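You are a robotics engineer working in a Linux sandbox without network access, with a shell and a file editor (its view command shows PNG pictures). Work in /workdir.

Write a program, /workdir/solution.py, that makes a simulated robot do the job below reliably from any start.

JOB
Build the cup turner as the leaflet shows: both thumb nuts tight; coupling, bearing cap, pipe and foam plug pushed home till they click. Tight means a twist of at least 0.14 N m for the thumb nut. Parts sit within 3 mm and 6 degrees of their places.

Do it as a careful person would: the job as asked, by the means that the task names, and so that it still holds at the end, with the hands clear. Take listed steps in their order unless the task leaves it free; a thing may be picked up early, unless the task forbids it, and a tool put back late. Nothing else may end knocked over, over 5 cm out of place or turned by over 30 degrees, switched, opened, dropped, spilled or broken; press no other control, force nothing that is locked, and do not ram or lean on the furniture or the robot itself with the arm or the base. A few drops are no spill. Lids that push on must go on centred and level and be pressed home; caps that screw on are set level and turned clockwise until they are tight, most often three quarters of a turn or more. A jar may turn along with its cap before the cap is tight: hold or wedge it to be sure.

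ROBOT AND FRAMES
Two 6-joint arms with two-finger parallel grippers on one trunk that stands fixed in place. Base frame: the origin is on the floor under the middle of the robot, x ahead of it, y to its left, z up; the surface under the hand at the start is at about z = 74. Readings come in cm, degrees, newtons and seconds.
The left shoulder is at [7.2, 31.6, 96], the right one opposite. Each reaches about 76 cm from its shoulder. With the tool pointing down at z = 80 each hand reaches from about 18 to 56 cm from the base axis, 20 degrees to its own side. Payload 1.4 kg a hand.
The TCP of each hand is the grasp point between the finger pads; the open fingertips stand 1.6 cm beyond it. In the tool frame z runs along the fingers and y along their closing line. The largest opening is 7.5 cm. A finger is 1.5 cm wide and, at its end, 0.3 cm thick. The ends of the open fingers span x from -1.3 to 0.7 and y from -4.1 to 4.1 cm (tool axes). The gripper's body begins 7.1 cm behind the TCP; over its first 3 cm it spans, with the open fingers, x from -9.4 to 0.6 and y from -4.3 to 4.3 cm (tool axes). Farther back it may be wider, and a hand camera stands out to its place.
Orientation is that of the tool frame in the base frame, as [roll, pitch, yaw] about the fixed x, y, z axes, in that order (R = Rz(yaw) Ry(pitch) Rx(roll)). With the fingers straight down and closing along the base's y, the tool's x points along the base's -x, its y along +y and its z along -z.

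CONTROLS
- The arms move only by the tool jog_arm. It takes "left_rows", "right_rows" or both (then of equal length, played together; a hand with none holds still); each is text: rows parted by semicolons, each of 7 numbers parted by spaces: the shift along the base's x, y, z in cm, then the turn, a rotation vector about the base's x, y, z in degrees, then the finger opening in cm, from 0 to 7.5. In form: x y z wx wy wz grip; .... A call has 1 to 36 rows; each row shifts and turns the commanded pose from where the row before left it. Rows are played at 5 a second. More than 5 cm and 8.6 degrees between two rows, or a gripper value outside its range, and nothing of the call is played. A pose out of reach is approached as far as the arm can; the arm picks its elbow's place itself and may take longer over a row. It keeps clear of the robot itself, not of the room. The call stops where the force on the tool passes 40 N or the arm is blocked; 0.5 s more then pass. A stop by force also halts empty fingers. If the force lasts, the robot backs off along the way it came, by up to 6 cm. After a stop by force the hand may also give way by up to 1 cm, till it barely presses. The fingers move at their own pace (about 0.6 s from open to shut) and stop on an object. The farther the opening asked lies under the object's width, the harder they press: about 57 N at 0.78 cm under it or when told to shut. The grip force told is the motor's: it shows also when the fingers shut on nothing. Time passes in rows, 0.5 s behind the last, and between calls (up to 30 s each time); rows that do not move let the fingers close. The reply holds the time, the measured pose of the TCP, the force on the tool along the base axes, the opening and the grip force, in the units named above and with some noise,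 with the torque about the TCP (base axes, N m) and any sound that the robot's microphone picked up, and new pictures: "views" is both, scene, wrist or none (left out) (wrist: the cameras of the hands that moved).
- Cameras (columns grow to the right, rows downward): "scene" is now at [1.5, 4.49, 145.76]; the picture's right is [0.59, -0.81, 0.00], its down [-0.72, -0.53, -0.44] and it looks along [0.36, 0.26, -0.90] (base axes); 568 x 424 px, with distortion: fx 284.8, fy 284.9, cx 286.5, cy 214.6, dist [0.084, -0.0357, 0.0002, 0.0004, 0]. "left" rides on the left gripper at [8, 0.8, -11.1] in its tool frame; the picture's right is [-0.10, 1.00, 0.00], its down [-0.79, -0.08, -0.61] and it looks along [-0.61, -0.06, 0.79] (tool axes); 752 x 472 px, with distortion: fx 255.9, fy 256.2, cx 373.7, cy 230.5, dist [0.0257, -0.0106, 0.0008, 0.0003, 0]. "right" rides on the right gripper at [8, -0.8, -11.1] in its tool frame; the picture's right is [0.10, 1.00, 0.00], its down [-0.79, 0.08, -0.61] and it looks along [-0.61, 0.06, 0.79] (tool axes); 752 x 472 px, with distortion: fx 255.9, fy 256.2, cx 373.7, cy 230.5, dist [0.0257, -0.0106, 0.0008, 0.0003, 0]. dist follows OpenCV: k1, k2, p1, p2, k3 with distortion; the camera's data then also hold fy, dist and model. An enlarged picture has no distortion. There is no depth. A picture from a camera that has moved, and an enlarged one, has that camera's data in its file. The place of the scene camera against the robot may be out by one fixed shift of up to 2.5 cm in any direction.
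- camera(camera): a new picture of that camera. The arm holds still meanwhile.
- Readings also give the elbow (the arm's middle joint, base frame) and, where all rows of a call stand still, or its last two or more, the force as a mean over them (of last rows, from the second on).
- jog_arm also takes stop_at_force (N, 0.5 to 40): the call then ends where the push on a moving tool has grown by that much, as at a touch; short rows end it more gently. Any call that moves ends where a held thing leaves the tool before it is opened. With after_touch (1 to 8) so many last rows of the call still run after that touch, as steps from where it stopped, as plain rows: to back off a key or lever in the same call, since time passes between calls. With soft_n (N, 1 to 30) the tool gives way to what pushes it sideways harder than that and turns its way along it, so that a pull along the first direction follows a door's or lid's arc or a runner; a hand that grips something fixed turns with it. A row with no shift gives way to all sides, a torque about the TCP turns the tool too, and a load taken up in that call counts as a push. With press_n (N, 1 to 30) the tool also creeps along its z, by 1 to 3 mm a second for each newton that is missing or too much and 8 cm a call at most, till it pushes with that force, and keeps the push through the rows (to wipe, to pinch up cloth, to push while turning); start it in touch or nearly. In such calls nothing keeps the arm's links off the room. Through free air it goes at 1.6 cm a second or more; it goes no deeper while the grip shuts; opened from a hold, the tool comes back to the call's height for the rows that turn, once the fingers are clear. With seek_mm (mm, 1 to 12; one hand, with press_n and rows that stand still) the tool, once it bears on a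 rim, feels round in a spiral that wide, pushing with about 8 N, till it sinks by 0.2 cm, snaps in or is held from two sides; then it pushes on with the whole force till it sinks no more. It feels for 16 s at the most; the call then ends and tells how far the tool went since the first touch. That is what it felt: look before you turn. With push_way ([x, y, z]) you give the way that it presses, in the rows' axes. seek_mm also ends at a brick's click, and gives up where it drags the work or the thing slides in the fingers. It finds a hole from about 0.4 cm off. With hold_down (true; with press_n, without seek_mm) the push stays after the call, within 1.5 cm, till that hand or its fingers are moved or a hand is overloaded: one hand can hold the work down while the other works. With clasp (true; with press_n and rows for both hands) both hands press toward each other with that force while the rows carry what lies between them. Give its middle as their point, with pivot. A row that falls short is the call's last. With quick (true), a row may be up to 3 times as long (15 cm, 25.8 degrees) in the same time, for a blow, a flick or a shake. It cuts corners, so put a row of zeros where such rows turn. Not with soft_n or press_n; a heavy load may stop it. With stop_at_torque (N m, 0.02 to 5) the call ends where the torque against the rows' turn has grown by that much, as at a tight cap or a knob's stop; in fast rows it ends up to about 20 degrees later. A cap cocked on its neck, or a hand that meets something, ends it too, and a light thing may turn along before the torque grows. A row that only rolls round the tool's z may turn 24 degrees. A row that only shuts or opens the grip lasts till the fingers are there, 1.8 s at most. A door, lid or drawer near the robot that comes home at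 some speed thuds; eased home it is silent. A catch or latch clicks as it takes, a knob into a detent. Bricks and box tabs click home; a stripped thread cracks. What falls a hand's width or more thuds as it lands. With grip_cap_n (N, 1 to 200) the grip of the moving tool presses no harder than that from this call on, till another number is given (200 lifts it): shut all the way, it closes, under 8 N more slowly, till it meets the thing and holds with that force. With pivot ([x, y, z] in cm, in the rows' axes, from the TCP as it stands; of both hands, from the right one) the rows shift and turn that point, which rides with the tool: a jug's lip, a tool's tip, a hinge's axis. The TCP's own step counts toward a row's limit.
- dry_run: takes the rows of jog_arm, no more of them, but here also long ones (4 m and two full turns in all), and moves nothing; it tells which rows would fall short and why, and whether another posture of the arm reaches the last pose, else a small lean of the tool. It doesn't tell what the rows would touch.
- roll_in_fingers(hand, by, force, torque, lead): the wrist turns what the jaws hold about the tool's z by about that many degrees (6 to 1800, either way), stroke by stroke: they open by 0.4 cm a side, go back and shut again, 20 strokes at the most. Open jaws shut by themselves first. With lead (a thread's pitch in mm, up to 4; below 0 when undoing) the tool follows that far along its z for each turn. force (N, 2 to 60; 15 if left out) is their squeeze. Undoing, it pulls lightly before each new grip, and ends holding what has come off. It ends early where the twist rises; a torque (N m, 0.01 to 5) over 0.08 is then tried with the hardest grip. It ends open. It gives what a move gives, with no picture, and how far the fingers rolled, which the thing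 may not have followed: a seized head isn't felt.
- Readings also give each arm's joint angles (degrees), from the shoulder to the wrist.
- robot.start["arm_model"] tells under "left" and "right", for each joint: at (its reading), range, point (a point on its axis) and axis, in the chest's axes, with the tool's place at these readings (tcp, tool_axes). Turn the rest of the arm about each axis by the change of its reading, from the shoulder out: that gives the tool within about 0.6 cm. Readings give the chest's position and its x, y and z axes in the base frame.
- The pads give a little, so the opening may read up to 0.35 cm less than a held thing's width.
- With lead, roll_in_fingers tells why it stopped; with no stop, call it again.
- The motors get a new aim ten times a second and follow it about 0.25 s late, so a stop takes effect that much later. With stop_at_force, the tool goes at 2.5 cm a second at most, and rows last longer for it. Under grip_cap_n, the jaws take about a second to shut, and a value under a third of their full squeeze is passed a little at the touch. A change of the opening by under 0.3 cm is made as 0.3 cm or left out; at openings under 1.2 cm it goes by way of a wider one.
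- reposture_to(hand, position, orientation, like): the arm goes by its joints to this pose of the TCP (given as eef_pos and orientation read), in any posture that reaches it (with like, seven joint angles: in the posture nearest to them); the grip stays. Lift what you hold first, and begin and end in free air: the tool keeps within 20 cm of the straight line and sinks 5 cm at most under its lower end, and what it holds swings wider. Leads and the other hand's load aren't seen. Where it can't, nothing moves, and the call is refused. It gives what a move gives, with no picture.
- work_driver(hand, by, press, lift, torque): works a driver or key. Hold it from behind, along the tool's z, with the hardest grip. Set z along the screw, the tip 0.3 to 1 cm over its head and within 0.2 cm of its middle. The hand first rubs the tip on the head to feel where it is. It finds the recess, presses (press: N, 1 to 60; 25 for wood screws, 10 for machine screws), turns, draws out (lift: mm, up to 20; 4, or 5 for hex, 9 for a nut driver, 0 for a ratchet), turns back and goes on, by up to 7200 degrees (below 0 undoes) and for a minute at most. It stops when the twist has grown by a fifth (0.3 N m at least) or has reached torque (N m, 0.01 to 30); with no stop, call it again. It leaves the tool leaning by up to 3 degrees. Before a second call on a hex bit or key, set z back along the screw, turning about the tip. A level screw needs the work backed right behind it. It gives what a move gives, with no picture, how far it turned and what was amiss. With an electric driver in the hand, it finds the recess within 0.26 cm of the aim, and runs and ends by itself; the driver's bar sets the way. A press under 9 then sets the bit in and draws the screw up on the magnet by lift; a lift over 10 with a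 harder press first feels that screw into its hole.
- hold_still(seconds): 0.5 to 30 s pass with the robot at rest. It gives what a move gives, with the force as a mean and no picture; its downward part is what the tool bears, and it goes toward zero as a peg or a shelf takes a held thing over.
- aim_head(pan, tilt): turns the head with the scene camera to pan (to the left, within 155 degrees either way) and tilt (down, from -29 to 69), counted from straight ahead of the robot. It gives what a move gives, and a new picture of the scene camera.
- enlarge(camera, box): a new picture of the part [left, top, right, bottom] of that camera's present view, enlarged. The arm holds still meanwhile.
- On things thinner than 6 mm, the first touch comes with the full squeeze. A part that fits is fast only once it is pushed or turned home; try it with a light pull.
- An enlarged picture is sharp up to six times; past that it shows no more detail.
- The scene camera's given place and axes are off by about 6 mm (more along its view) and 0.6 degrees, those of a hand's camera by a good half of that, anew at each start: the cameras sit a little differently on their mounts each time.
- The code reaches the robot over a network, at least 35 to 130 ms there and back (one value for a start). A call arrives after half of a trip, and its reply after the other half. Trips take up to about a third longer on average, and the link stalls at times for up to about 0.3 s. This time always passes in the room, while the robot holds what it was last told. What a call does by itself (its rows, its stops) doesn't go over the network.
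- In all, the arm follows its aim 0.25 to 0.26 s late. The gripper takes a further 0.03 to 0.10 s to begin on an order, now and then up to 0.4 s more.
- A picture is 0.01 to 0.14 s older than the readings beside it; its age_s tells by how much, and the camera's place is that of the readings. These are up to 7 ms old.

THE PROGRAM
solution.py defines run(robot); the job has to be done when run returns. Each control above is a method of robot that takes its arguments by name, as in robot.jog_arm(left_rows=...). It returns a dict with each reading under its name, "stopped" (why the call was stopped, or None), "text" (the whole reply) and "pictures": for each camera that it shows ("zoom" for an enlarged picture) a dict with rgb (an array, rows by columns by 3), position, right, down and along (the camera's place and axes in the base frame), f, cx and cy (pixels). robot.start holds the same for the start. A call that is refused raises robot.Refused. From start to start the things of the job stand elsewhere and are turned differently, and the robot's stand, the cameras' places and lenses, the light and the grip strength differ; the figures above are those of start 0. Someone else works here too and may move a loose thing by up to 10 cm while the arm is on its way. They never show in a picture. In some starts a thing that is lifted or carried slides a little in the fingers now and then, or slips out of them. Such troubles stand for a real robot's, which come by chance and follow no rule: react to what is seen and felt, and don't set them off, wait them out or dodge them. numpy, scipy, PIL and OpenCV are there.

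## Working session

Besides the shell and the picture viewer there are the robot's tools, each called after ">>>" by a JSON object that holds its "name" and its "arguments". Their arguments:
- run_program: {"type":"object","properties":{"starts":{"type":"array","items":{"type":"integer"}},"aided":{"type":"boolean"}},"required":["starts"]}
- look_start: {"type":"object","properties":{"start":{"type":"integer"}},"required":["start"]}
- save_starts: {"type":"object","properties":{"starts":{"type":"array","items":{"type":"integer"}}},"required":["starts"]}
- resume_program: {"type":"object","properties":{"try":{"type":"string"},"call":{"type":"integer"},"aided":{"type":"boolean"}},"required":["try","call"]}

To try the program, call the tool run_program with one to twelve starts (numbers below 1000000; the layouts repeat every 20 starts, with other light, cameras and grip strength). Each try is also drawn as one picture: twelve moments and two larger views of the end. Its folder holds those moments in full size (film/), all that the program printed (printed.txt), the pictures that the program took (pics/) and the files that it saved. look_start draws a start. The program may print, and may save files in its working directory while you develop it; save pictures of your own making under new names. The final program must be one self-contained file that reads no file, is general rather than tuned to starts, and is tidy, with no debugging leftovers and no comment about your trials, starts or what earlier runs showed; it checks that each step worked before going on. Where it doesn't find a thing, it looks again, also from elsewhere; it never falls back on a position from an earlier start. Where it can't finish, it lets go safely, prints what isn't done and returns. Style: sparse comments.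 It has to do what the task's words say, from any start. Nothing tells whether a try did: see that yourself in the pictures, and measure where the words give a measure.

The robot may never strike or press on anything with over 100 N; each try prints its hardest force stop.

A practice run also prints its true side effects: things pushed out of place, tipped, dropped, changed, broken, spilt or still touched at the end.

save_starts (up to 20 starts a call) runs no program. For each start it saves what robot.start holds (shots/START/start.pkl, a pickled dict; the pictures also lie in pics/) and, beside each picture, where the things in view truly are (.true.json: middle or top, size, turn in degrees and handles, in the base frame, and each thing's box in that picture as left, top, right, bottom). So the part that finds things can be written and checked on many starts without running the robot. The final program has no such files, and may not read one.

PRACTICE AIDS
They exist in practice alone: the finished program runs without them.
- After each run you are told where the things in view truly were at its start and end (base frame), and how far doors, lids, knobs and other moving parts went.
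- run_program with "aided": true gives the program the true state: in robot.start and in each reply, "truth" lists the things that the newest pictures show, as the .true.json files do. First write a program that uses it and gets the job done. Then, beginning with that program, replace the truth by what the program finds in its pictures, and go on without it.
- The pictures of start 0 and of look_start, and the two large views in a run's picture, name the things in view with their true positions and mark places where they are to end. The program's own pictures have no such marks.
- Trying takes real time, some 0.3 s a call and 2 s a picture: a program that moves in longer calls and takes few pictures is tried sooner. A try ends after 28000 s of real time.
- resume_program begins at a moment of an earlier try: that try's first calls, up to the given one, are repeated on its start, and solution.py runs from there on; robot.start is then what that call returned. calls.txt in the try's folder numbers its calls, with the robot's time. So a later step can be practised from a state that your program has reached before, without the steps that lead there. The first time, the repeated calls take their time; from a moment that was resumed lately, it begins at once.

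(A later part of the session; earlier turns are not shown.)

```bash
cd /workdir; ls; ls runs | tail -15; wc -l src/*.py; cat dev/sec.sh; tail -40 runs/071_start154/log.txt | cut -c1-220
```

```text
dev
pics
runs
shots
solution.py
src
start0
070_start133
070_start134
070_start139
071_start135
071_start136
071_start137
071_start138
071_start140
071_start141
071_start142
071_start143
071_start147
071_start150
071_start151
071_start154
   103 src/a_geom.py
   164 src/b_mesh.py
   197 src/c_parts.py
   324 src/d_vision.py
   200 src/e_arm.py
   226 src/f_scene.py
   143 src/h_move.py
   337 src/hh_find.py
   122 src/i_plan.py
   512 src/j_hand.py
   107 src/k_nut.py
   237 src/l_push.py
   249 src/m_job.py
  2921 total
#!/bin/bash
# usage: sec.sh run from to [width] ; log lines between two call numbers, without picture lines unless P=1
awk -v A=$2 -v B=$3 -v W=${4:-170} -v P=${P:-0} '/^\[[0-9]+ /{ n=substr($1,2)+0; if (n>=A && n<=B && $0 !~ /CHECKPOINT (inspect|holes)|refit|solution.py|\] stroke|\] back|\] tighten/ && (P || $0 !~ / pic[0-9]+ /)) print substr($0,1,W) }' /workdir/runs/$1/log.txt | sed 's/; the commanded pose is now the measured one//; s/  */ /g'
[451 1071s] outlook 1 scene (base)
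[452 1071s]   pic94 scene x1.0 0.2s leaflet:0.66/82(0.11) B1:0.62/16(0.11) B2:0.86/69(0.05) pipe:0.76/32(0.06) foam:0.77/14(0.06) bush:0.68/19(0.05)
[453 1071s]     base [35. 38.] ((79.92 1.06) (55.28 0.93) (-8.60 0.58))
[453 1071s] ways coupling target (1 0) ((5.02 left False))
[453 1071s]    route left 2.60 0 (0.82 0.78)
[455 1072s]   pic95 left x1.0 4.3s base:0.28/50(0.08) leaflet:0.71/210(0.10) B2:0.81/21(0.06) PU:0.65/59(0.09) MU:0.00/0(0.08) motor:0.58/95(0.11) coup:0.49/61(0.03) tray:0.43/41(0.10) L:0.50/118 bar:0.62/122(0.13) n1:0.
[455 1072s]       refit 0.25 0.49 61 0.03
[455 1072s]       refit 1.30 0.50 60 0.08
[455 1072s]       refit 4 0.51 60 0.07
[455 1072s]   pic96 left x1.0 1.8s base:0.26/48(0.01) leaflet:0.72/210(0.02) B2:0.80/21(0.01) PU:0.62/60(0.01) MU:0.80/12(0.01) motor:0.55/100(0.00) coup:0.48/61(0.01) tray:0.42/40(0.01) bar:0.62/122(0.00) n1:0.59/137(0.
[455 1072s]       refit 0.05 0.26 48 0.02
[455 1072s]       refit 1.30 0.23 51 0.12
[455 1072s]       refit 4 0.26 49 0.13
[455 1072s] TROUBLE the base is not where it was
[456 1080s]    route right 2.60 0 (1.88 2.99)
[458 1090s] outlook 0 right (base)
[459 1090s]   pic97 right x1.0 0.4s leaflet:0.65/141(0.02) B1:0.64/42(0.07) B2:0.89/182(0.07) pipe:0.58/89(0.07) foam:0.66/50(0.06) coup:0.41/39(0.03) cap:0.47/18(0.08) R:0.65/181
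[460 1090s]     base [40. 40.] ((-10.39 0.02) (-22.34 0.42) (-24.72 0.33))
[460 1090s]    route right 2.60 0 (2.89 1.99)
[463 1103s] outlook 1 scene (base)
[464 1103s]   pic98 scene x1.0 0.1s leaflet:0.66/81(0.09) B1:0.63/16(0.11) B2:0.86/69(0.04) pipe:0.76/32(0.05) foam:0.78/14(0.05) bush:0.67/18(0.04)
[465 1103s]     base [35. 39.] ((81.90 1.07) (25.10 0.77) (-2.64 0.62))
[465 1103s] ways coupling target (1 0) ((5.01 left False))
[465 1103s]    route left 2.60 0 (0.88 0.79)
[467 1105s]   pic99 left x1.0 4.4s base:0.26/49(0.10) leaflet:0.73/214(0.05) B2:0.77/21(0.01) PU:0.63/59(0.11) motor:0.55/99(0.16) coup:0.48/60(0.03) tray:0.44/41(0.11) L:0.49/118 bar:0.62/121(0.17) n1:0.59/141(0.17) n2:
[467 1105s]       refit 0.25 0.48 60 0.04
[467 1105s]       refit 1.30 0.51 60 0.08
[467 1105s]       refit 4 0.50 60 0.08
[467 1105s]   pic100 left x1.0 3.0s base:0.28/47(0.01) leaflet:0.73/214(0.00) B2:0.78/21(0.01) PU:0.63/58(0.01) MU:0.79/11(0.01) motor:0.54/102(0.01) coup:0.48/60(0.02) tray:0.44/42(0.01) bar:0.62/121(0.00) n1:0.59/141(0
[467 1105s]       refit 0.05 0.28 47 0.01
[467 1105s]       refit 1.30 0.22 46 0.13
[467 1105s]       refit 4 0.21 46 0.14
[467 1105s] TROUBLE the base is not where it was
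[468 1113s] GAVE UP the base is not where it was
[468 1113s]    route left 2.60 0 (3.00 3.00)
[470 1117s]   pic101 left x1.0 6.4s leaflet:0.54/43(0.49) B1:0.25/175(0.41) B2:0.70/121(0.41) pipe:0.38/53(0.50) foam:0.63/15(0.37) coup:0.51/61(0.05) L:0.59/118
[470 1117s]       refit 0.25 0.51 61 0.05
[470 1117s] hold [-0.02 -0.    0.05  0.01 -0.18 -0.02] 0.00
[472 1126s]     jog_arm stopped in row 18 (left hand): the force on the tool passed its limit at 42 N (the readings are from after the stop); the commanded pose is now the measured one
[476 1132s]    route left 2.20 9 (-8.97 1.99)
```

```bash
cd /workdir; dev/sec.sh 071_start154 335 425 210 | head -120
```

```text
[374 867s] jog_arm stopped in row 6 (left hand): the torque grew by the amount asked
[388 879s] again False (bar)
[388 879s] second nut sits [ 0.02 -0.01 -0.06 0.19 -0.65 0. ]
[388 879s] CHECKPOINT coupling
[388 879s] ways coupling target (8 10) ((7.40 left False))
[388 879s] route left 2.60 8 (3.00 3.00)
[396 902s] gripped coupling 2.70 2.56 [ 0.01 -0.07 0.18 -0.15 0.18 -0.05]
[397 903s] lifted [ 2.5 -2.8 -0.2] [-0.04 0.05 1.02 0.2 0.12 0.09]
[398 905s] ways coupling target (1 0) ((5.00 left False))
[398 905s] route left 2.20 134 (3.00 0.72)
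[401 916s] route right 2.60 1 (1.98 3.00)
[405 929s] weigh right [-0.01 0. -0.1 -0.06 1.17 -0.07] (0.52 0.42)
[405 929s] weigh right [-0.01 0. -0.1 -0.14 1.17 -0.08] (0.50 0.42)
[405 929s] weigh right [-0.01 -0. -0.09 -0. 1.16 -0.11] (0.48 0.43)
[405 929s] weigh right [-0.01 -0. -0.09 -0.08 1.19 -0.06] (0.46 0.43)
[405 929s] weigh right [ 0.01 -0.01 1.82 0. -0.01 0.11] (0.36 0.15)
[405 929s] weigh right [ 0.02 -0.01 2.42 0. -0.01 0.11] (0.30 0.14)
[405 929s] weigh right [ 0.04 0.02 -0.27 -1.1 179.37 0.08] (0.50 0.21)
[405 929s] TROUBLE the base is not where it was
[406 944s] route right 2.60 0 (3.00 2.63)
[407 946s] outlook 0 right (base)
[409 946s] base [38. 41.] ((-0.71 0.48) (-1.16 0.37) (-7.69 0.42))
[409 946s] route right 2.60 0 (2.67 1.99)
[412 958s] outlook 1 scene (base)
[414 958s] base [35. 37.] ((82.85 1.08) (56.99 0.95) (-4.96 0.60))
[414 958s] ways coupling target (1 0) ((4.98 left False))
[414 958s] route left 2.60 0 (0.75 0.77)
[416 960s] route right 2.60 1 (1.99 3.00)
[420 973s] weigh right [ 0.02 0.01 -0.03 -0.09 -0.71 0.22] (0.49 0.38)
[420 973s] weigh right [ 0.01 0. -0.02 -0.05 -0.63 0.14] (0.46 0.39)
[420 973s] weigh right [-0.02 0. 0.03 -0.05 -0.85 0.18] (0.46 0.38)
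[420 973s] weigh right [-0.05 0.01 0.09 -0.07 -1.07 0.42] (0.45 0.37)
[420 973s] weigh right [-0.1 -0. 0.18 0.16 -1.45 -0.05] (0.40 0.39)
[420 973s] weigh right [ 0.06 -0. 2.41 0. -0. 0.04] (0.24 0.18)
[420 973s] weigh right [ 0.05 0.01 -0.16 -0.47 178.01 -0.37] (0.48 0.22)
[420 973s] TROUBLE the base is not where it was
[421 989s] route right 2.60 0 (3.00 3.00)
[422 992s] outlook 0 right (base)
[424 992s] base [38. 41.] ((-2.94 0.29) (-7.61 0.41) (-16.29 0.12))
[424 992s] route right 2.60 0 (3.00 1.99)
```

```bash
cd /workdir; cat src/l_push.py
```

```text
# ---------------------------------------------------------------- push fits

class Push(namedtuple('Push', 'arm T point way')):
    """A hand at the pose T that pushes along way, at a point given in the tool's frame."""

    def deeper(self, depth):
        return self._replace(T=shifted(self.T, depth * self.way))

    def miss(self):
        return apply(self.arm.T, self.point) - apply(self.T, self.point)


class Pusher(Screwer):
    def stance(self, arm, room, node, point, way, turns, opening):
        """The cost and pose of fingertips that push that way at a point; all is in the node's frame."""
        tips = np.clip(5 * way @ turns[:, :3, :3], -1, 1) * (0.4, 0.25 * (not opening), 0) + TIP * Z
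        local = shifted(turns, point - np.einsum('kij,kj->ki', turns[:, :3, :3], tips))
        poses, ahead = node.T @ local, node.T[:3, :3] @ way
        q = arm.readings_for(poses)
        lead = arm.give(q, apply(node.T, point), 25 * ahead)
        ease = np.minimum(arm.ease(poses), arm.ease(poses @ BACK_OFF))
        ease = np.minimum(ease, np.nan_to_num(np.minimum(q + lead - LOW, HIGH - q - lead).min(1)))
        cost = np.where(ease > 3, np.abs(np.nan_to_num(lead)).max(1) / 2 + 25 / np.maximum(ease, 1), np.inf)
        hand = arm.hand_balls(opening)
        for k in np.argsort(cost)[:np.isfinite(cost).sum()]:
            if TRUNK.clearance(moved(arm.forward(q[k] + lead[k]), hand)) > 0 and all(
                    self.clearance(arm, room, arm.readings_for(T), hand[hand[:, 2] < top]) > 0.5
                    for T, top in ((poses[k], -1), (shifted(poses[k], -2.5 * ahead), 2), (poses[k] @ BACK_OFF, 2))):
                return cost[k], local[k]
        return np.inf, None

    def touch(self, arms, node, point, way, turns, opening):
        """Sets the fingertips of one of the arms before a point of node, ready to push."""
        stances = {arm: self.stance(arm, self.room(arm, arms), node, point, way, turns, opening) for arm in arms}
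        arm = min(arms, key=lambda a: stances[a][0])
        (cost, local), ahead = stances[arm], node.T[:3, :3] @ way
        if cost == np.inf:
            raise Trouble(f'no hand can push on the {node.name}')
        say('touch', arm.side, cost, (node.T @ local)[:3, 2], (node.T @ local)[:3, 0])
        if len(arms) > 1:
            self.park(self.other(arm))
        self.travel(arm, shifted(node.T @ local, -2.5 * ahead), max(opening, 1))
        self.register(self.picture(arm.side))
        arm.order, arm.exit = opening, -3 * ahead
        self.shake(arm, arm.line(shifted(node.T @ local, -0.6 * ahead), 0.6), 5)
        return Push(arm, node.T @ local, apply(inv(local), point), ahead)

    def hold_base(self, arm):
        turns = np.array([a @ b for a in about(1, np.arange(130, 231, 5)) for b in HALF_TURN])
        with contextlib.suppress(Trouble):
            return self.touch([arm], self.things['base'], (11, 0, 2.1), -Z, turns, WIDEST)
        return self.touch([arm], self.things['base'], (13.8, 0, 2.1), -Z, turns, WIDEST)

    def on_axis(self, arm, thing, x, z=0.0):
        """Shut fingers before an end face."""
        turns = np.array([a @ b @ c for a in about(2, np.arange(-45, 46, 15) + 180 * (x > 0))
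                          for b in about(1, np.arange(90, 151, 10)) for c in about(2, np.arange(0, 360, 45))])
        return self.touch([arm], thing, (x, 0, z), -np.sign(x) * X, turns, 0)

    def on_top(self, cap, aside):
        """Shut fingers whose ends lie flat across the middle of the cap, so that it cannot roll."""
        turns = np.array([a @ turn(180 * Y) @ b for a in about(0, np.arange(-28, 29, 4)) for b in HALF_TURN])
        return self.touch(self.arms, cap, (aside, 0, 0.7), -Z, turns, 0)

    def bear(self, loads):
        """Has each hand push with its force; tells why that was stopped, if it was."""
        aims = {}
        for push, force in loads:
            q = push.arm.readings_for(push.T)
            q = push.arm.q if np.isnan(q).any() else q
            aims[push.arm] = q + push.arm.give(q, apply(push.T, push.point), force * push.way)
        rows = int(max(norm(gap(arm.forward(arm.aim), arm.forward(aim))[:3]) for arm, aim in aims.items()) / 1.25) + 1
        shares = np.minimum(np.arange(1, rows + 5) / rows, 1)[:, None]
        return self.jog({arm: arm.aim + shares * (aim - arm.aim) + tremor(rows, 4) for arm, aim in aims.items()})

    def press(self, push, thing, most, brace=None):
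        """Pushes ever harder, while the other hand keeps pace, till the part clicks or that force is reached."""
        way, seat = push.way, SEATS[thing.name]

        def bear(force, depth):
            loads = [(push.deeper(depth), force)]
            if brace:
                loads.append((brace, min(2 * force, 5 + 0.9 * force) if brace.way[2] < -0.7 else max(force - 1, 0)))
            return self.bear(loads)

        force, gone = 0, 0
        stopped = bear(0, 0.15)
        # A push that the joints' friction hides ends as "blocked", but only after it has been given in full.
        while not self.clicked() and force < most and (not stopped or 'blocked' in stopped):
            miss = push.miss()
            say('press', force, miss @ way, miss - (miss @ way) * way, push.arm.force, brace and (brace.arm.force, gap(brace.T, brace.arm.T)))
            force, gone = force + 2 * (miss @ way - gone < 0.3), miss @ way
            if gone > seat.proud + seat.within + 0.8 + 0.05 * force or norm(miss - gone * way) > 1.5:
                break
            stopped = bear(force, gone + 0.12)
        for share in (0.6, 0.25, 0):
            stopped = stopped or bear(share * force, gone - 0.04 * (1 - share) * force)
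        say('pressed', force, gone, stopped, self.clicked())

    def brace(self, arm):
        """Sets the other hand so that the work stays put under this arm's push along the pipe."""
        if arm is self.right:
            return self.on_axis(self.left, self.things['motor'], -1.7)
        return self.hold_base(self.right)

    def press_held(self, arm, thing, opening):
        """Pushes the pipe home, or the coupling so far onto the shaft that it stays there."""
        seat, half_way = SEATS[thing.name], thing.name == 'coupling'
        if half_way and self.short(thing) < -0.3 and not self.clicked():  # only its wide bore goes on so far
            thing.local = thing.local @ thing.shape.flips[0]
            raise Trouble('the coupling is the wrong way round')
        if not self.clicked():
            brace, tip = self.brace(arm), apply(thing.T, seat.tip)
            for share in (half_way, half_way / 2, 0):
                tilt = turn(-LEAN * share * self.seat(thing)[0][:3, 1])
                T = pose(tip) @ tilt @ pose(-tip) @ arm.T
                push = Push(arm, T, thing.local[:3, 3], tilt[:3, :3] @ self.seat(thing)[1])
                if arm.ease(push.deeper(0.8).T) > 1:
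                    break
            self.press(push, thing, seat.force + self.whim, brace)
        self.leave(self.other(arm))
        if half_way and not self.clicked():
            self.belief.loosen(self.things['motor upright'], self.things['motor upright'].play())
            self.refit(thing, self.picture(arm.side, apply(thing.T, seat.tip) + 5 * CUBE, 0))
            say('stays', self.short(thing), self.lean('motor'), gap(self.seat(thing)[0], thing.T)[:3])
        on_shaft = half_way and -0.2 < self.short(thing) < 0.95 and norm((thing.T - self.seat(thing)[0])[:3, 3]) < 1.1
        if not (self.clicked() or on_shaft):
            raise Trouble(f'the {thing.name} does not go on')
        self.release(arm, thing, opening, 0.55 * (not self.clicked()))

    def squeeze_home(self, coupling):
        """Squeezes the motor and the coupling between the fingers of one hand."""
        upright, width = self.things['motor upright'], 6.35 + max(self.short(coupling), 0.3)
        holds = grips((width / 2 - 1.2, 0, 7.5), X, min(width, 7), (0,))
        rooms = {arm: self.room(arm, (coupling, self.things['motor'], self.other(arm))) for arm in self.arms}
        options = [(Station(arm, holds, upright.T[None], 2 * Z, rooms[arm], (0.3,), spare=-1).cheapest()[2], arm)
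                   for arm in self.arms]
        grip, arm = min(options, key=lambda option: option[0].cost)
        if grip.T is None:
            raise Trouble('no hand can span the motor and the coupling')

        def at(height, back):
            return upright.T @ pose((2.55 - back - grip.T[0, 3], 0, 0)) @ grip.T @ pose(-height * Z)

        self.park(self.other(arm))
        self.travel(arm, at(7, 0.6), WIDEST)
        self.expect(coupling, self.picture(arm.side))
        arm.exit = -7 * arm.T[:3, 2]
        self.slide(arm, at(4.8, 0.6))
        self.close_look(arm.side, apply(upright.T, (2, 0, 7.5)), 4)
        self.settle(arm, at(3.5, 0.5), 0.15)
        self.settle(arm, at(3.4, 0), 0.1)
        self.feed(arm, at(0, 0), 0 * Z)
        say('spanned', arm.side, grip.cost, width, gap(at(0, 0), arm.T), arm.force)
        if norm(gap(at(0, 0), arm.T)[:3]) < 0.8:
            self.slide(arm, at(0, 0.55), 0.3)
            for force in (24, 36, 200):
                if not self.clicked():
                    self.fingers(arm, 0, grip_cap_n=force)
                    self.jog({arm: [arm.aim] * 3})
                    say('squeezed', force, arm.opening, arm.force, self.sounds)
        self.fingers(arm, WIDEST, grip_cap_n=200)

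    def press_cap(self, cap):
        """The cap looks alike on both sides but snaps on one only; on the other it lies flush and is turned over."""
        for aside in (0, 0.15, -0.15):
            push = self.on_top(cap, aside)
            self.press(push, cap, SEATS[cap.name].force)
            self.leave(push.arm)
            if self.clicked():
                return
            camera, _ = self.look_at(cap, 22, 70, cap.T[:3, 0])
            self.expect(cap, self.picture(camera))
            self.expect(cap, self.picture(camera, cap.corners()))
            say('cap stands', self.short(cap))
            if self.short(cap) < SEATS[cap.name].proud / 2:
                break
        cap.local, cap.twins = cap.local @ turn(180 * Y), HALF_TURN

    def spread_of_uprights(self):
        """How far the motor and the bearing cap lie off their places, each away from the other."""
        uprights = [self.things[name] for name in ('motor upright', 'pipe upright')]
        base = self.things['base']
        camera, _ = self.look_at(uprights[0], 24, 50, base.T[:3, 1], point=apply(base.T, (-7, 0, 13)))
        for thing in (base, *uprights):
            self.belief.loosen(thing, thing.play() / (1 + 2 * (thing is base)))
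        self.expect(base, self.picture(camera))
        for upright in uprights:
            self.refit(upright, self.picture(camera, upright.corners(), 4), 0.7)
        say('lean', self.lean('motor'), self.lean('bearing cap'), [gap(pose(SEATS[u.name].at), u.local) for u in uprights])
        return np.array([-self.lean('motor'), self.lean('bearing cap')])

    def straighten(self):
        """Presses the uprights straight, as the pushes along the pipe leave them leaning apart in their slots."""
        self.locate(self.things['base'])
        beyond = np.array([-0.04, 0])
        for repeat in range(5):
            off = self.spread_of_uprights()
            if (np.abs(off) < np.array([0.14, 0.17]) + 0.02 * repeat).all():
                return
            beyond = np.clip(beyond + 0.7 * off * (repeat > 0), -0.1, 0.3)
            if off[0] < -0.14:
                self.park(self.left)
                pushes = [self.on_axis(self.right, self.things['clamp bar'], 0.9).deeper(-off[0])]
            else:
                self.park(self.right)
                pushes = [self.on_axis(self.left, self.things['motor'], -1.7).deeper(off[0] + beyond[0]),
                          self.on_axis(self.right, self.things['bearing cap'], 0.6, 0.4).deeper(off[1] + beyond[1])]
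            forces = np.zeros(len(pushes))
            for _ in range(14):
                stopped = self.bear(list(zip(pushes, forces)))
                lagging = np.array([push.miss() @ push.way for push in pushes]) < 0.04 * forces - 0.04
                say('straighten', forces, [push.miss() @ push.way for push in pushes], self.left.force, self.right.force)
                if stopped or not lagging.any():
                    break
                forces = np.minimum(forces + 0.5 * lagging, forces.min() + 3.5)
            self.bear([(push.deeper(-0.6), 0) for push in pushes])
            for arm in self.arms:
                self.leave(arm)
        raise Trouble('the uprights still lean')

    def press_loose(self, thing):
        """Pushes a part home that stands before its seat by itself."""
        if thing.name == 'coupling':
            self.squeeze_home(thing)
        elif thing.name == 'bearing cap':
            self.press_cap(thing)
        else:
            self.park(self.left)
            push = self.on_axis(self.right, thing, 2.8)
            self.press(push, thing, SEATS[thing.name].force + self.whim, self.brace(self.right))
        for arm in self.arms[::-1]:
            self.leave(arm)
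        if not self.clicked():
            raise Trouble(f'the {thing.name} does not click')
```

```bash
cd /workdir; sed -n '386,406p' runs/071_start154/calls.txt | cut -c1-200; P=1 dev/sec.sh 071_start154 388 420 330 | grep -v weigh | head -50; ls runs/071_start154 | head -20; ls runs/071_start154/pics | tail -30
```

```text
386 877.2 s jog_arm
387 879.0 s jog_arm
388 879.1 s enlarge
389 888.1 s jog_arm
390 888.2 s camera
391 891.0 s jog_arm
392 891.1 s enlarge
393 895.3 s jog_arm
394 897.9 s jog_arm
395 900.5 s jog_arm
396 901.6 s jog_arm
397 903.2 s jog_arm
398 904.8 s jog_arm
399 914.6 s jog_arm
400 916.0 s jog_arm
401 916.2 s camera
402 927.2 s jog_arm
403 928.8 s jog_arm
404 928.9 s camera
405 929.8 s enlarge
406 943.5 s hold_still
[388 879s] again False (bar)
[388 879s] pic74 left x3.4 3.8s L:0.58/158 B1:0.68/152(0.09) base:0.55/152(0.13) MU:0.51/135(0.13) motor:0.41/142(0.08) n1:0.69/12(0.03) n2:0.46/157(0.04) bar:0.54/144(0.10)
[388 879s] second nut sits [ 0.02 -0.01 -0.06 0.19 -0.65 0. ]
[388 879s] CHECKPOINT coupling
[388 879s] ways coupling target (8 10) ((7.40 left False))
[388 879s] route left 2.60 8 (3.00 3.00)
[390 888s] pic75 left x1.0 0.2s B2:0.77/141(0.18) pipe:0.73/123(0.19) foam:0.74/48(0.16) coup:0.45/56(0.18) bush:0.45/86(0.18) L:0.61/135
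[392 891s] pic76 left x3.4 1.6s pipe:0.52/64(0.10) bush:0.20/63(0.09) L:0.50/232 coup:0.43/217(0.06)
[396 902s] gripped coupling 2.70 2.56 [ 0.01 -0.07 0.18 -0.15 0.18 -0.05]
[397 903s] lifted [ 2.5 -2.8 -0.2] [-0.04 0.05 1.02 0.2 0.12 0.09]
[398 905s] ways coupling target (1 0) ((5.00 left False))
[398 905s] route left 2.20 134 (3.00 0.72)
[401 916s] pic77 left x1.0 2.6s base:0.31/49(0.17) leaflet:0.72/207(0.30) B2:0.77/22(0.25) PU:0.61/61(0.17) motor:0.63/47(0.15) coup:0.47/62(0.08) tray:0.42/41(0.18) L:0.51/118 bar:0.59/69(0.15) n1:0.59/117(0.16) n2:0.60/140(0.13)
[401 916s] route right 2.60 1 (1.98 3.00)
[404 929s] pic78 right x1.0 0.9s B1:0.90/45(0.50) MU:0.73/31(0.41) motor:0.65/19(0.38) bar:0.68/10(0.36) R:0.61/181 base:0.71/70(0.41) leaflet:0.81/161(0.60) PU:0.65/98(0.40) coup:0.54/38(0.34) tray:0.51/101(0.39)
[405 929s] pic79 left x1.0 2.5s base:0.29/51(0.02) leaflet:0.71/207(0.02) B2:0.78/22(0.01) PU:0.60/60(0.02) motor:0.64/51(0.02) coup:0.49/60(0.01) tray:0.41/40(0.02) bar:0.59/70(0.02) n1:0.58/115(0.02) n2:0.64/140(0.02) L:0.51/117
[405 929s] TROUBLE the base is not where it was
[406 944s] route right 2.60 0 (3.00 2.63)
[407 946s] outlook 0 right (base)
[408 946s] pic80 right x1.0 0.5s leaflet:0.59/143(0.06) B1:0.62/40(0.09) B2:0.89/177(0.11) pipe:0.59/83(0.09) foam:0.64/47(0.09) coup:0.40/38(0.07) cap:0.59/16(0.09) R:0.63/181
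[409 946s] base [38. 41.] ((-0.71 0.48) (-1.16 0.37) (-7.69 0.42))
[409 946s] route right 2.60 0 (2.67 1.99)
[412 958s] outlook 1 scene (base)
[413 958s] pic81 scene x1.0 0.1s leaflet:0.61/82(0.10) B1:0.64/16(0.11) B2:0.86/69(0.06) pipe:0.77/31(0.07) foam:0.78/14(0.07) bush:0.69/18(0.06)
[414 958s] base [35. 37.] ((82.85 1.08) (56.99 0.95) (-4.96 0.60))
[414 958s] ways coupling target (1 0) ((4.98 left False))
[414 958s] route left 2.60 0 (0.75 0.77)
[416 960s] pic82 left x1.0 2.3s base:0.28/51(0.17) leaflet:0.72/210(0.12) B2:0.75/23(0.13) PU:0.62/61(0.17) MU:0.00/0(0.17) motor:0.60/69(0.20) coup:0.47/60(0.01) tray:0.41/41(0.19) L:0.50/117 bar:0.63/118(0.22) n1:0.59/128(0.22) n2:0.61/144(0.23)
[416 960s] route right 2.60 1 (1.99 3.00)
[419 973s] pic83 right x1.0 0.9s base:0.71/70(0.07) leaflet:0.80/164(0.10) B1:0.89/45(0.11) PU:0.68/98(0.07) MU:0.67/34(0.08) motor:0.67/23(0.07) coup:0.52/36(0.07) tray:0.53/101(0.06) R:0.61/181
[420 973s] pic84 left x1.0 3.9s base:0.28/47(0.02) leaflet:0.72/210(0.01) B2:0.77/23(0.02) PU:0.59/61(0.02) MU:0.81/12(0.02) motor:0.61/93(0.02) coup:0.47/60(0.00) tray:0.38/39(0.02) bar:0.63/122(0.03) n1:0.54/131(0.03) n2:0.62/143(0.03) L:0.50/117
[420 973s] TROUBLE the base is not where it was
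calls.txt
ck_117.pkl
ck_142.pkl
ck_145.pkl
ck_166.pkl
ck_191.pkl
ck_213.pkl
ck_216.pkl
ck_287.pkl
ck_290.pkl
ck_303.pkl
ck_306.pkl
ck_33.pkl
ck_388.pkl
ck_71.pkl
ck_76.pkl
ck_89.pkl
film
film.png
log.pkl
489_zoom.json
489_zoom.png
491_left.json
491_left.png
495_right.json
495_right.png
496_zoom.json
496_zoom.png
499_scene.json
499_scene.png
500_scene.json
500_scene.png
501_zoom.json
501_zoom.png
503_left.json
503_left.png
507_right.json
507_right.png
508_zoom.json
508_zoom.png
511_scene.json
511_scene.png
512_scene.json
512_scene.png
513_zoom.json
513_zoom.png
515_left.json
515_left.png
518_left.json
518_left.png
```

```bash
cd /workdir; cat src/hh_find.py
```

```text
# ---------------------------------------------------------------- finding things

# Range of hue, and the saturation from which it counts
HUES = {'wood': (28, 90, 0.22), 'brown': (26, 64, 0.3), 'gold': (26, 100, 0.22), 'red': (-12, 29, 0.45),
        'pink': (-58, -14, 0.14), 'green': (115, 165, 0.35), 'blue': (-178, -120, 0.4)}
PLAN = np.stack(np.meshgrid(np.arange(8, 100, 0.25), np.arange(-56, 96, 0.25), indexing='ij'), -1)
Find = namedtuple('Find', 'merit likeness support T state')


def paint(pic, colour):
    """How much each pixel looks like that colour; what is grey can only be told by its sharp edges."""
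    light = pic.light - pic.node.cast
    a, b, value = light[..., 0] - light[..., 1], light[..., 1] - light[..., 2], light.mean(2)
    saturation = np.hypot(a, b)
    if colour in HUES:
        low, high, least = HUES[colour]
        off = np.abs(wrap(np.arctan2(b, a) / RAD - (low + high) / 2)) - (high - low) / 2
        return np.clip(0.5 - off / 10, 0, 1) * np.clip(2 * saturation / least - 1.3, 0, 1)
    if colour == 'print':
        bright = cv2.dilate(value, np.ones((9, 9), np.uint8))
        ink = np.minimum((bright - value) / 0.25, 1) * (bright > np.percentile(value, 65))
        return np.minimum(2 * cv2.blur(ink, (9, 9)), 1)
    if colour == 'dark':
        return np.clip(np.percentile(value, 75) - value, 0, 0.9) / 0.7
    plain = cv2.erode(np.clip(2.5 - saturation / 0.14, 0, 1), np.ones((3, 3), np.uint8))
    return np.clip(np.abs(value - cv2.GaussianBlur(value, (0, 0), 1.5)) / 0.04 - 0.3, 0, 1) * plain


def outline(pic, item):
    corners = apply(inv(pic.node.T) @ item.node.T @ item.offset, item.mesh.corners)
    corners = corners[corners[:, 2] > 0.5]
    return cv2.convexHull(np.clip(pic.pixels(corners), -9999, 9999).round().astype(np.int32)) if len(corners) else None


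def contrast_scores(colour, free, pixels, reach):
    """Mean of the colour map within an outline, less that just around it, for every shift of up to reach."""
    pixels = np.clip(pixels, -200, 950)
    rim = int(np.ptp(pixels, axis=0).max() / 14) + 2
    low = np.floor(pixels.min(0)).astype(int) - rim - 1
    size = np.ceil(pixels.max(0)).astype(int) + rim + 2 - low
    inner = np.zeros(size[::-1], np.float32)
    cv2.fillConvexPoly(inner, cv2.convexHull(np.round(pixels - low).astype(np.int32)), 1)
    outer = cv2.dilate(inner, np.ones((2 * rim + 1,) * 2, np.uint8)) - inner
    colour, free = (cv2.warpAffine(m, np.c_[np.eye(2), reach - low], tuple((size + 2 * reach).tolist()))
                    for m in (colour, free))
    inside, around = (cv2.matchTemplate(colour * free, m, cv2.TM_CCORR)
                      / np.maximum(cv2.matchTemplate(free, m, cv2.TM_CCORR), 0.4 * m.sum()) for m in (inner, outer))
    return inside - around


class Finder(Mover):
    def top_of(self, support):
        return support.T[2, 3] + (0 if support is self.table else support.shape.top)

    def under(self, thing, point, margin):
        """What a thing at that point may lie on."""
        depths = {s: (s.shape.mesh.corners.max(0) - np.abs(apply(inv(s.T), point)))[:2].min()
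                  for s in self.supports() if thing.name in SEATS}
        found = [support for support, depth in depths.items() if depth > -margin]
        return found + ([self.table] if max(depths.values(), default=-9) < margin else [])

    def free_pixels(self, thing, pic):
        """The pixels that nothing else accounts for."""
        free = np.ones(pic.rgb.shape[:2], np.float32)
        for item in self.items():
            hull = outline(pic, item)
            if item.node is not thing and hull is not None:
                if thing.name not in SEATS or item.node not in self.supports():
                    cv2.fillConvexPoly(free, hull, 0)
                    cv2.polylines(free, [hull], True, 0, 3)
                elif thing.shape.colour == 'grey':
                    for x, y in Track(pic, item, [], 2).pixels.round().astype(int).tolist():
                        cv2.circle(free, (x, y), 4, 0, -1)
        return free

    def anchors(self, thing, pic, near=None):
        """Points where the thing may be, the likeliest first."""
        size, level = thing.shape.blob, self.table.T[2, 3] + thing.shape.level
        step = max(1, int(size / 2))
        plan = PLAN[::step, ::step]
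        local = apply(inv(pic.node.T), np.dstack([plan, np.full(plan.shape[:2], level)]))
        pixels = pic.pixels(local).astype(np.float32)
        pixels[norm(local[..., :2], axis=2) > 1.8 * local[..., 2]] = -9
        free, colour, base = self.free_pixels(thing, pic), paint(pic, thing.shape.colour), self.things['base']
        hull = outline(pic, base.item) if base.known and thing is not base else None
        if hull is not None and thing.shape.colour in ('wood', 'brown', 'gold'):
            colour *= cv2.fillConvexPoly(np.ones_like(colour), hull, 0.3)
        free, colour = (cv2.remap(m, pixels, None, cv2.INTER_LINEAR) for m in (free, colour * free))
        sigma = 4 * size / step
        narrow, wide = (cv2.GaussianBlur(colour, (0, 0), s) / np.maximum(cv2.GaussianBlur(free, (0, 0), s), 0.6)
                        for s in (0.5 * sigma, 1.5 * sigma))
        blob = (narrow - wide) * (3 if thing.shape.colour == 'grey' else 1)
        tops = (blob >= cv2.dilate(blob, np.ones((2 * int(sigma) + 1,) * 2, np.uint8))) & (blob > 0.08)
        tops &= self.in_bounds(thing, plan)
        if near is not None:
            blob *= 0.3 + 0.7 * np.exp(-(norm(plan - near[:2], axis=2) / 16) ** 2)
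        spots, marks = plan[tops], blob[tops]
        return [np.r_[spots[k], level] for k in np.argsort(-marks)[:4] if marks[k] > 0.3 * marks.max()]

    def in_bounds(self, thing, points):
        low, high = self.span() if thing.name in SEATS else (-50, 85)
        front = self.front() - 6 if thing.name in SEATS else 12
        return (points[..., 1] > low) & (points[..., 1] < high) & (points[..., 0] > front) & (points[..., 0] < 78)

    def guesses(self, thing, pic, point, lies):
        """Poses near a point at which the thing's edges and colour show, the best few."""
        shape = thing.shape
        scale = pic.f[0] / apply(inv(pic.node.T), point)[2]
        shrink = max(1.0, shape.mesh.radius * scale / 26)
        maps, reach = pic.edge_maps(shrink), int((0.7 * shape.blob + 0.5) * scale / shrink) + 2
        colour, free = (cv2.resize(m, maps[0].shape[::-1], interpolation=cv2.INTER_AREA)
                        for m in (paint(pic, shape.colour), self.free_pixels(thing, pic)))
        maps, floors = [m * (0.3 + 0.7 * free) for m in maps], [s.item for s in self.supports() if shape.sunk]
        pixel, found, kept = pic.project(point), [], []
        for support in self.under(thing, pic.on_level(pixel, self.table.T[2, 3] + 2.5), 2.5):
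            top = self.top_of(support)
            for lie in lies:
                mark = apply(lie, shape.painted.mean(0))
                T = shifted(lie, pic.on_level(pixel, top + mark[2]) - mark)
                track = Track(pic, Item(shape.mesh, Node(local=T)), floors, 4 * shrink)
                if track.count < 8:
                    continue
                scores = shift_scores(maps, (track.pixels + 0.5) / shrink - 0.5, track.layers(), reach)
                if shape.colour != 'grey':
                    corners = (pic.project(apply(T, shape.painted)) + 0.5) / shrink - 0.5
                    scores += 0.3 * contrast_scores(colour, free, corners, reach)
                score, shift = peak(scores)
                T = shifted(lie, pic.on_level(pixel + shift * shrink, top + mark[2]) - mark)
                if support in self.under(thing, T[:3, 3], 0.8):
                    found.append((score, support, T))
        found.sort(key=lambda f: -f[0])
        for score, support, T in found:
            close = [U for s, U in kept if s is support and norm((U - T)[:3, 3]) < 0.4 * shape.blob]
            if len(kept) < 7 and score > 0.6 * found[0][0] and (not close or shape.apart(T, close) >= 25):
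                kept.append((support, T))
        return kept

    def trials(self, thing, pic, guesses, teller=None):
        """Fits the thing to the picture from each guess, and lists the outcomes by merit; the belief stays as it is."""
        shape, belief, loose = thing.shape, self.belief, 0.3 + 0.05 * thing.shape.mesh.radius
        colour, free = paint(pic, shape.colour), self.free_pixels(thing, pic)
        before, was, finds = belief.state(), (thing.parent, thing.known), []
        for support, T in guesses:
            aslant = shape.slant(T) > 7
            sigma = (loose, loose, 0.5, 12, 12, 8) if aslant else (loose, loose, 0.08, 1, 1, 5)
            self.deposit(thing, support, T, sigma, teller or pic.node)
            reach = np.clip(0.12 * shape.mesh.radius * pic.f[0] / norm((T - pic.node.T)[:3, 3]), 5, 14)
            odds, count = agreement(belief.fit(pic, [thing.item], self.items(), reach))
            if aslant:
                sight = thing.T[:3, 3] - pic.node.T[:3, 3]
                T = shifted(thing.T, sight * (self.top_of(support) - thing.corners()[:, 2].min()) / sight[2])
                belief.restore(before)
                self.deposit(thing, support, T, (loose, loose, 0.15, 7, 7, 7), pic.node)
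                odds, count = agreement(belief.fit(pic, [thing.item], self.items(), reach))
            whole = Track(pic, thing.item, [s.item for s in self.supports() if shape.sunk], clip=False).count
            if count > max(14, 0.4 * whole):
                contrast = contrast_scores(colour, free, pic.project(apply(thing.T, shape.painted)), 0)[0, 0]
                odds -= 0.07 * aslant
                likeness = odds + (0.3 if shape.colour in ('grey', 'print') else 0.5 * contrast)
                finds.append(Find((odds - 0.3) * count, likeness, support, thing.T, belief.state()))
            belief.restore(before)
        thing.parent, thing.known = was
        return sorted(finds, key=lambda f: -f.merit)

    def adopt(self, thing, find):
        thing.parent, thing.known = find.support, True
        self.belief.restore(find.state)

    def zoom(self, camera, thing, point):
        return self.picture(camera, point + (1.1 * thing.shape.mesh.radius + 1) * CUBE * (1, 1, 0.3))

    def recognise(self, thing, camera, point):
        """Takes the thing to be where the camera shows it near the point, if it does."""
        shape, pic = thing.shape, self.zoom(camera, thing, point)
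        enough = 0.72 if thing.name in SEATS and shape.colour != 'grey' else 0.85
        finds = self.trials(thing, pic, self.guesses(thing, pic, point, shape.lies))
        if thing.name in SEATS and 0 < enough - max((f.likeness for f in finds), default=0) < 0.15:
            finds = self.trials(thing, pic, self.guesses(thing, pic, point, shape.leans))
        say('   ', thing.name, point[:2], [(f.merit, f.likeness) for f in finds[:3]])
        best = next((f for f in finds if f.likeness > enough), None)
        if best:
            self.adopt(thing, best)
            thing.doubtful = thing.name in SEATS or shape.colour == 'dark' and best.likeness < 1.1
        return best

    def find_in_holder(self, thing, camera, wide):
        kit, boards = HOLDERS[thing.name], self.boards()
        frames = [(board, board.kit[1]) for board in boards if board.kit and board.kit[0] is kit]
        frames = frames or [(board, flip) for board in boards if not board.kit for flip in HALF_TURN]
        for board, flip in frames:
            T, middle = board.T @ flip @ pose(kit[thing.name]), thing.shape.mesh.middle
            if thing.known or not self.in_view(camera, apply(T, middle), thing.shape.mesh.radius, 0.8):
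                continue
            if board.kit or any(f.likeness > 0.6 for f in self.trials(thing, wide, [(board, T)], board)):
                turned = T @ pose(middle) @ HALF_TURN[1] @ pose(-middle)
                finds = self.trials(thing, self.zoom(camera, thing, T[:3, 3]), [(board, T), (board, turned)], board)
                say('   ', thing.name, 'holder', T[:2, 3], [(f.merit, f.likeness) for f in finds[:3]])
                best = max(finds, key=lambda f: f.likeness + 0.08 * f.T[:3, 0] @ T[:3, 0], default=None)
                if best and best.likeness > (0.68 if board.kit else 0.85):
                    self.adopt(thing, best)
                    board.kit, board.doubtful = (kit, flip), False

    def scan(self, camera, things, near=None, anywhere=True, spurned=()):
        """Seeks the things in the camera's present view."""
        wide = self.picture(camera)
        self.register(wide)
        for thing in things:
            if thing.name in HOLDERS and not thing.known:
                self.find_in_holder(thing, camera, wide)
            if not thing.known and (anywhere or thing.name not in HOLDERS):
                for point in self.anchors(thing, wide, near):
                    fresh = all(shape is not thing.shape or norm((point - p)[:2]) > 2 for shape, p in spurned)
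                    if fresh and self.recognise(thing, camera, point):
                        break

    def look_at(self, target, distance, slope, axis=Z, sights=(), point=None, taken=()):
        """Brings a hand camera to see a thing or a point, along the axis if it can, and not along earlier sights."""
        point = target.middle() if point is None else point
        turns = (about(2, np.arange(-180, 180, 20))[:, None] @ about(1, 180 - np.arange(-15, 46, 15))).reshape(-1, 4, 4)
        options = []
        for arm, far, off in itertools.product(self.arms, (1, 1.25, 1.6), (22, 33, 43)):
            ray = far * distance * (rot(-off * Y) @ Z)
            poses = shifted(turns, point - turns[:, :3, :3] @ (arm.camera.local[:3, 3] + ray))
            sight, ease, q = unit(turns[:, :3, :3] @ ray), arm.ease(poses), arm.readings_for(poses)
            cost = ((angle(sight, -Z) - slope) / 12) ** 2 + 6 * far + 12 / np.maximum(ease, 1)
            cost += norm(q - arm.q, axis=1) / 150 - 4 * np.abs(unit(sight * (1, 1, 0)) @ axis)
            for earlier in sights:
                cost += 6 * np.maximum(1 - angle(sight, earlier) / 60, 0)
            options += [(cost[k], arm, q[k], sight[k]) for k in np.flatnonzero(ease > 4) if not arm.held]
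        rooms = {arm: self.room(arm, (self.other(arm),) * (not self.other(arm).held), taken) for arm in self.arms}
        screens = [thing.item for thing in self.known() if thing is not target] + [self.plate]
        screens += [item for arm in self.arms if arm.held for item in self.arm_items(arm)]
        for _, arm, q, sight in sorted(options, key=lambda option: option[0]):
            eye = arm.forward(arm.true(q)) @ arm.camera.local
            covered = hidden(eye, screens, apply(inv(eye), point + 0.8 * (CUBE + Z))).mean() > 0.3
            if not covered and self.clearance(arm, rooms[arm], q, arm.hand_balls(WIDEST)) > 2.3:
                self.park(self.other(arm))
                self.travel(arm, q, WIDEST)
                return arm.side, sight
        raise Trouble('no camera can get a view')

    def rivals(self, thing, pic, point, earlier):
        """The ways in which the thing may lie, each with its merit over all pictures so far."""
        shape, found, rivals = thing.shape, [], []
        for merit, find in earlier:
            lie = pose((0, 0, find.T[2, 3] - self.top_of(find.support)), find.T[:3, :3])
            finds = self.trials(thing, pic, self.guesses(thing, pic, point, [lie]))
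            found += [(merit + f.merit, f) for f in finds[:1]]
        credit = min((merit for merit, _ in earlier), default=0) / 2
        lies = [shape.lies, shape.leans] if thing.name in SEATS else [shape.lies]
        finds = self.trials(thing, pic, [guess for ways in lies for guess in self.guesses(thing, pic, point, ways)])
        found += [(credit + f.merit, f) for f in finds if f.likeness > 0.65]
        for merit, find in sorted(found, key=lambda rival: -rival[0]):
            if all(shape.apart(find.T, f.T) > 12 for _, f in rivals):
                rivals.append((merit, find))
        return rivals[:4]

    def inspect(self, thing):
        """Settles from close by how a loose thing lies; forgets it if it is not there."""
        shape, point = thing.shape, apply(thing.T, thing.shape.painted.mean(0))
        axis = thing.T[:3, 0 if thing.name in HOLDERS else 2] * (1, 1, 0)
        sights, rivals, best = [], [], None
        thing.doubtful = False
        while len(sights) < 2:
            thing.known = True
            camera, sight = self.look_at(thing, 21 + shape.mesh.radius, 45, axis, sights)
            sights.append(sight)
            thing.known = False
            wide = self.picture(camera)
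            self.register(wide)
            near = [p for p in self.anchors(thing, wide, point) if norm(np.cross(p - point, sight)) < 2.5]
            aim = near[0] if near and shape.colour != 'grey' else point
            pic = self.zoom(camera, thing, aim)
            spy('inspect', self, thing, pic, aim)
            rivals = self.rivals(thing, pic, aim, rivals)
            say('    inspect', thing.name, sight, [(m, f.likeness, nm(f.support), int(angle(f.T[:3, 2], Z)), int(shape.slant(f.T))) for m, f in rivals])
            if rivals:
                merit, best = rivals[0]
                if best.likeness > 0.9 and all(m < 0.7 * merit for m, _ in rivals[1:]):
                    break
        if rivals and best.likeness > 0.76:
            self.adopt(thing, best)

    def outlooks(self, near):
        """Brings one camera after another to a new view of the work, and names it."""
        sights = {}
        for _ in range(3):
            low, high = self.span()
            middle = np.array([38, (low + high - 3) / 2, 76])
            spots = [board.T[:3, 3] for board in self.boards()] if len(self.boards()) > 1 else []
            spots += [middle + (dx, dy, 0) for dx in (-8, 10) for dy in (30, -30, 0)]
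            for k, spot in enumerate([near] * (near is not None) + [None] + spots):
                if spot is None:
                    for arm in self.arms:
                        self.park(arm)
                    self.aim_head(middle)
                    yield 'scene'
                    continue
                try:
                    camera, sight = self.look_at(None, 36, 22 + 12 * len(sights.setdefault(k, [])), Z, sights[k], spot)
                except Trouble:
                    continue
                sights[k].append(sight)
                yield camera

    def confirm(self, thing):
        """Whether a thing that was found from afar is really there."""
        if thing.known and thing.doubtful:
            try:
                self.inspect(thing)
            except Trouble:
                thing.known = self.whim > 2
        return thing.known

    def search(self, things, near=None, views=15):
        """Looks from one place after another till the things are found."""
        spurned = []
        for count, camera in enumerate(itertools.islice(self.outlooks(near), views)):
            say('outlook', count, camera, [nm(t) for t in things if not t.known])
            self.scan(camera, things, near, near is not None or count > 3, spurned)
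            for thing in things:
                if thing.known and not self.confirm(thing) and count % 5 < 4:
                    spurned.append((thing.shape, thing.T[:3, 3]))
            if all(thing.known for thing in things):
                break

    def survey(self):
        """Finds the base, the boards and what stands on them, and takes note of the small parts that lie about."""
        things = list(self.things.values())
        self.scan('scene', things[:1])
        self.search([thing for thing in things if thing.name in HOLDERS or thing.name not in SEATS])
        for camera in itertools.islice(self.outlooks(None), 3):
            self.scan(camera, things)
            if all([self.confirm(thing) if thing.parent is things[0] else thing.known for thing in things]):
                break
```

```bash
cd /workdir; ls runs/071_start154/pics | grep png | awk -F_ '$1>=386 && $1<=425' | tr '\n' ' '; ls runs/071_start154 | tr '\n' ' '
```

```text
387_zoom.png 409_zoom.png calls.txt ck_117.pkl ck_142.pkl ck_145.pkl ck_166.pkl ck_191.pkl ck_213.pkl ck_216.pkl ck_287.pkl ck_290.pkl ck_303.pkl ck_306.pkl ck_33.pkl ck_388.pkl ck_71.pkl ck_76.pkl ck_89.pkl film film.png log.pkl log.txt pics printed.txt solution.py spy01.pkl spy02.pkl spy03.pkl spy04.pkl spy05.pkl spy06.pkl spy07.pkl spy08.pkl start.pkl v001.jpg v002.jpg v003.jpg v004.jpg v005.jpg v006.jpg v007.jpg v008.jpg v009.jpg v010.jpg v011.jpg v012.jpg v013.jpg v014.jpg v015.jpg v016.jpg v017.jpg v018.jpg v019.jpg v020.jpg v021.jpg v022.jpg v023.jpg v024.jpg v025.jpg v026.jpg v027.jpg v028.jpg v029.jpg v030.jpg v031.jpg v032.jpg v033.jpg v034.jpg v035.jpg v036.jpg v037.jpg v038.jpg v039.jpg v040.jpg v041.jpg v042.jpg v043.jpg v044.jpg v045.jpg v046.jpg v047.jpg v048.jpg v049.jpg v050.jpg v051.jpg v052.jpg v053.jpg v054.jpg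 v055.jpg v056.jpg v057.jpg v058.jpg v059.jpg v060.jpg v061.jpg v062.jpg v063.jpg v064.jpg v065.jpg v066.jpg v067.jpg v068.jpg v069.jpg v070.jpg v071.jpg v072.jpg v073.jpg v074.jpg v075.jpg v076.jpg v077.jpg v078.jpg v079.jpg v080.jpg v081.jpg v082.jpg v083.jpg v084.jpg v085.jpg v086.jpg v087.jpg v088.jpg v089.jpg v090.jpg v091.jpg v092.jpg v093.jpg v094.jpg v095.jpg v096.jpg v097.jpg v098.jpg v099.jpg v100.jpg v101.jpg views.pkl 
```

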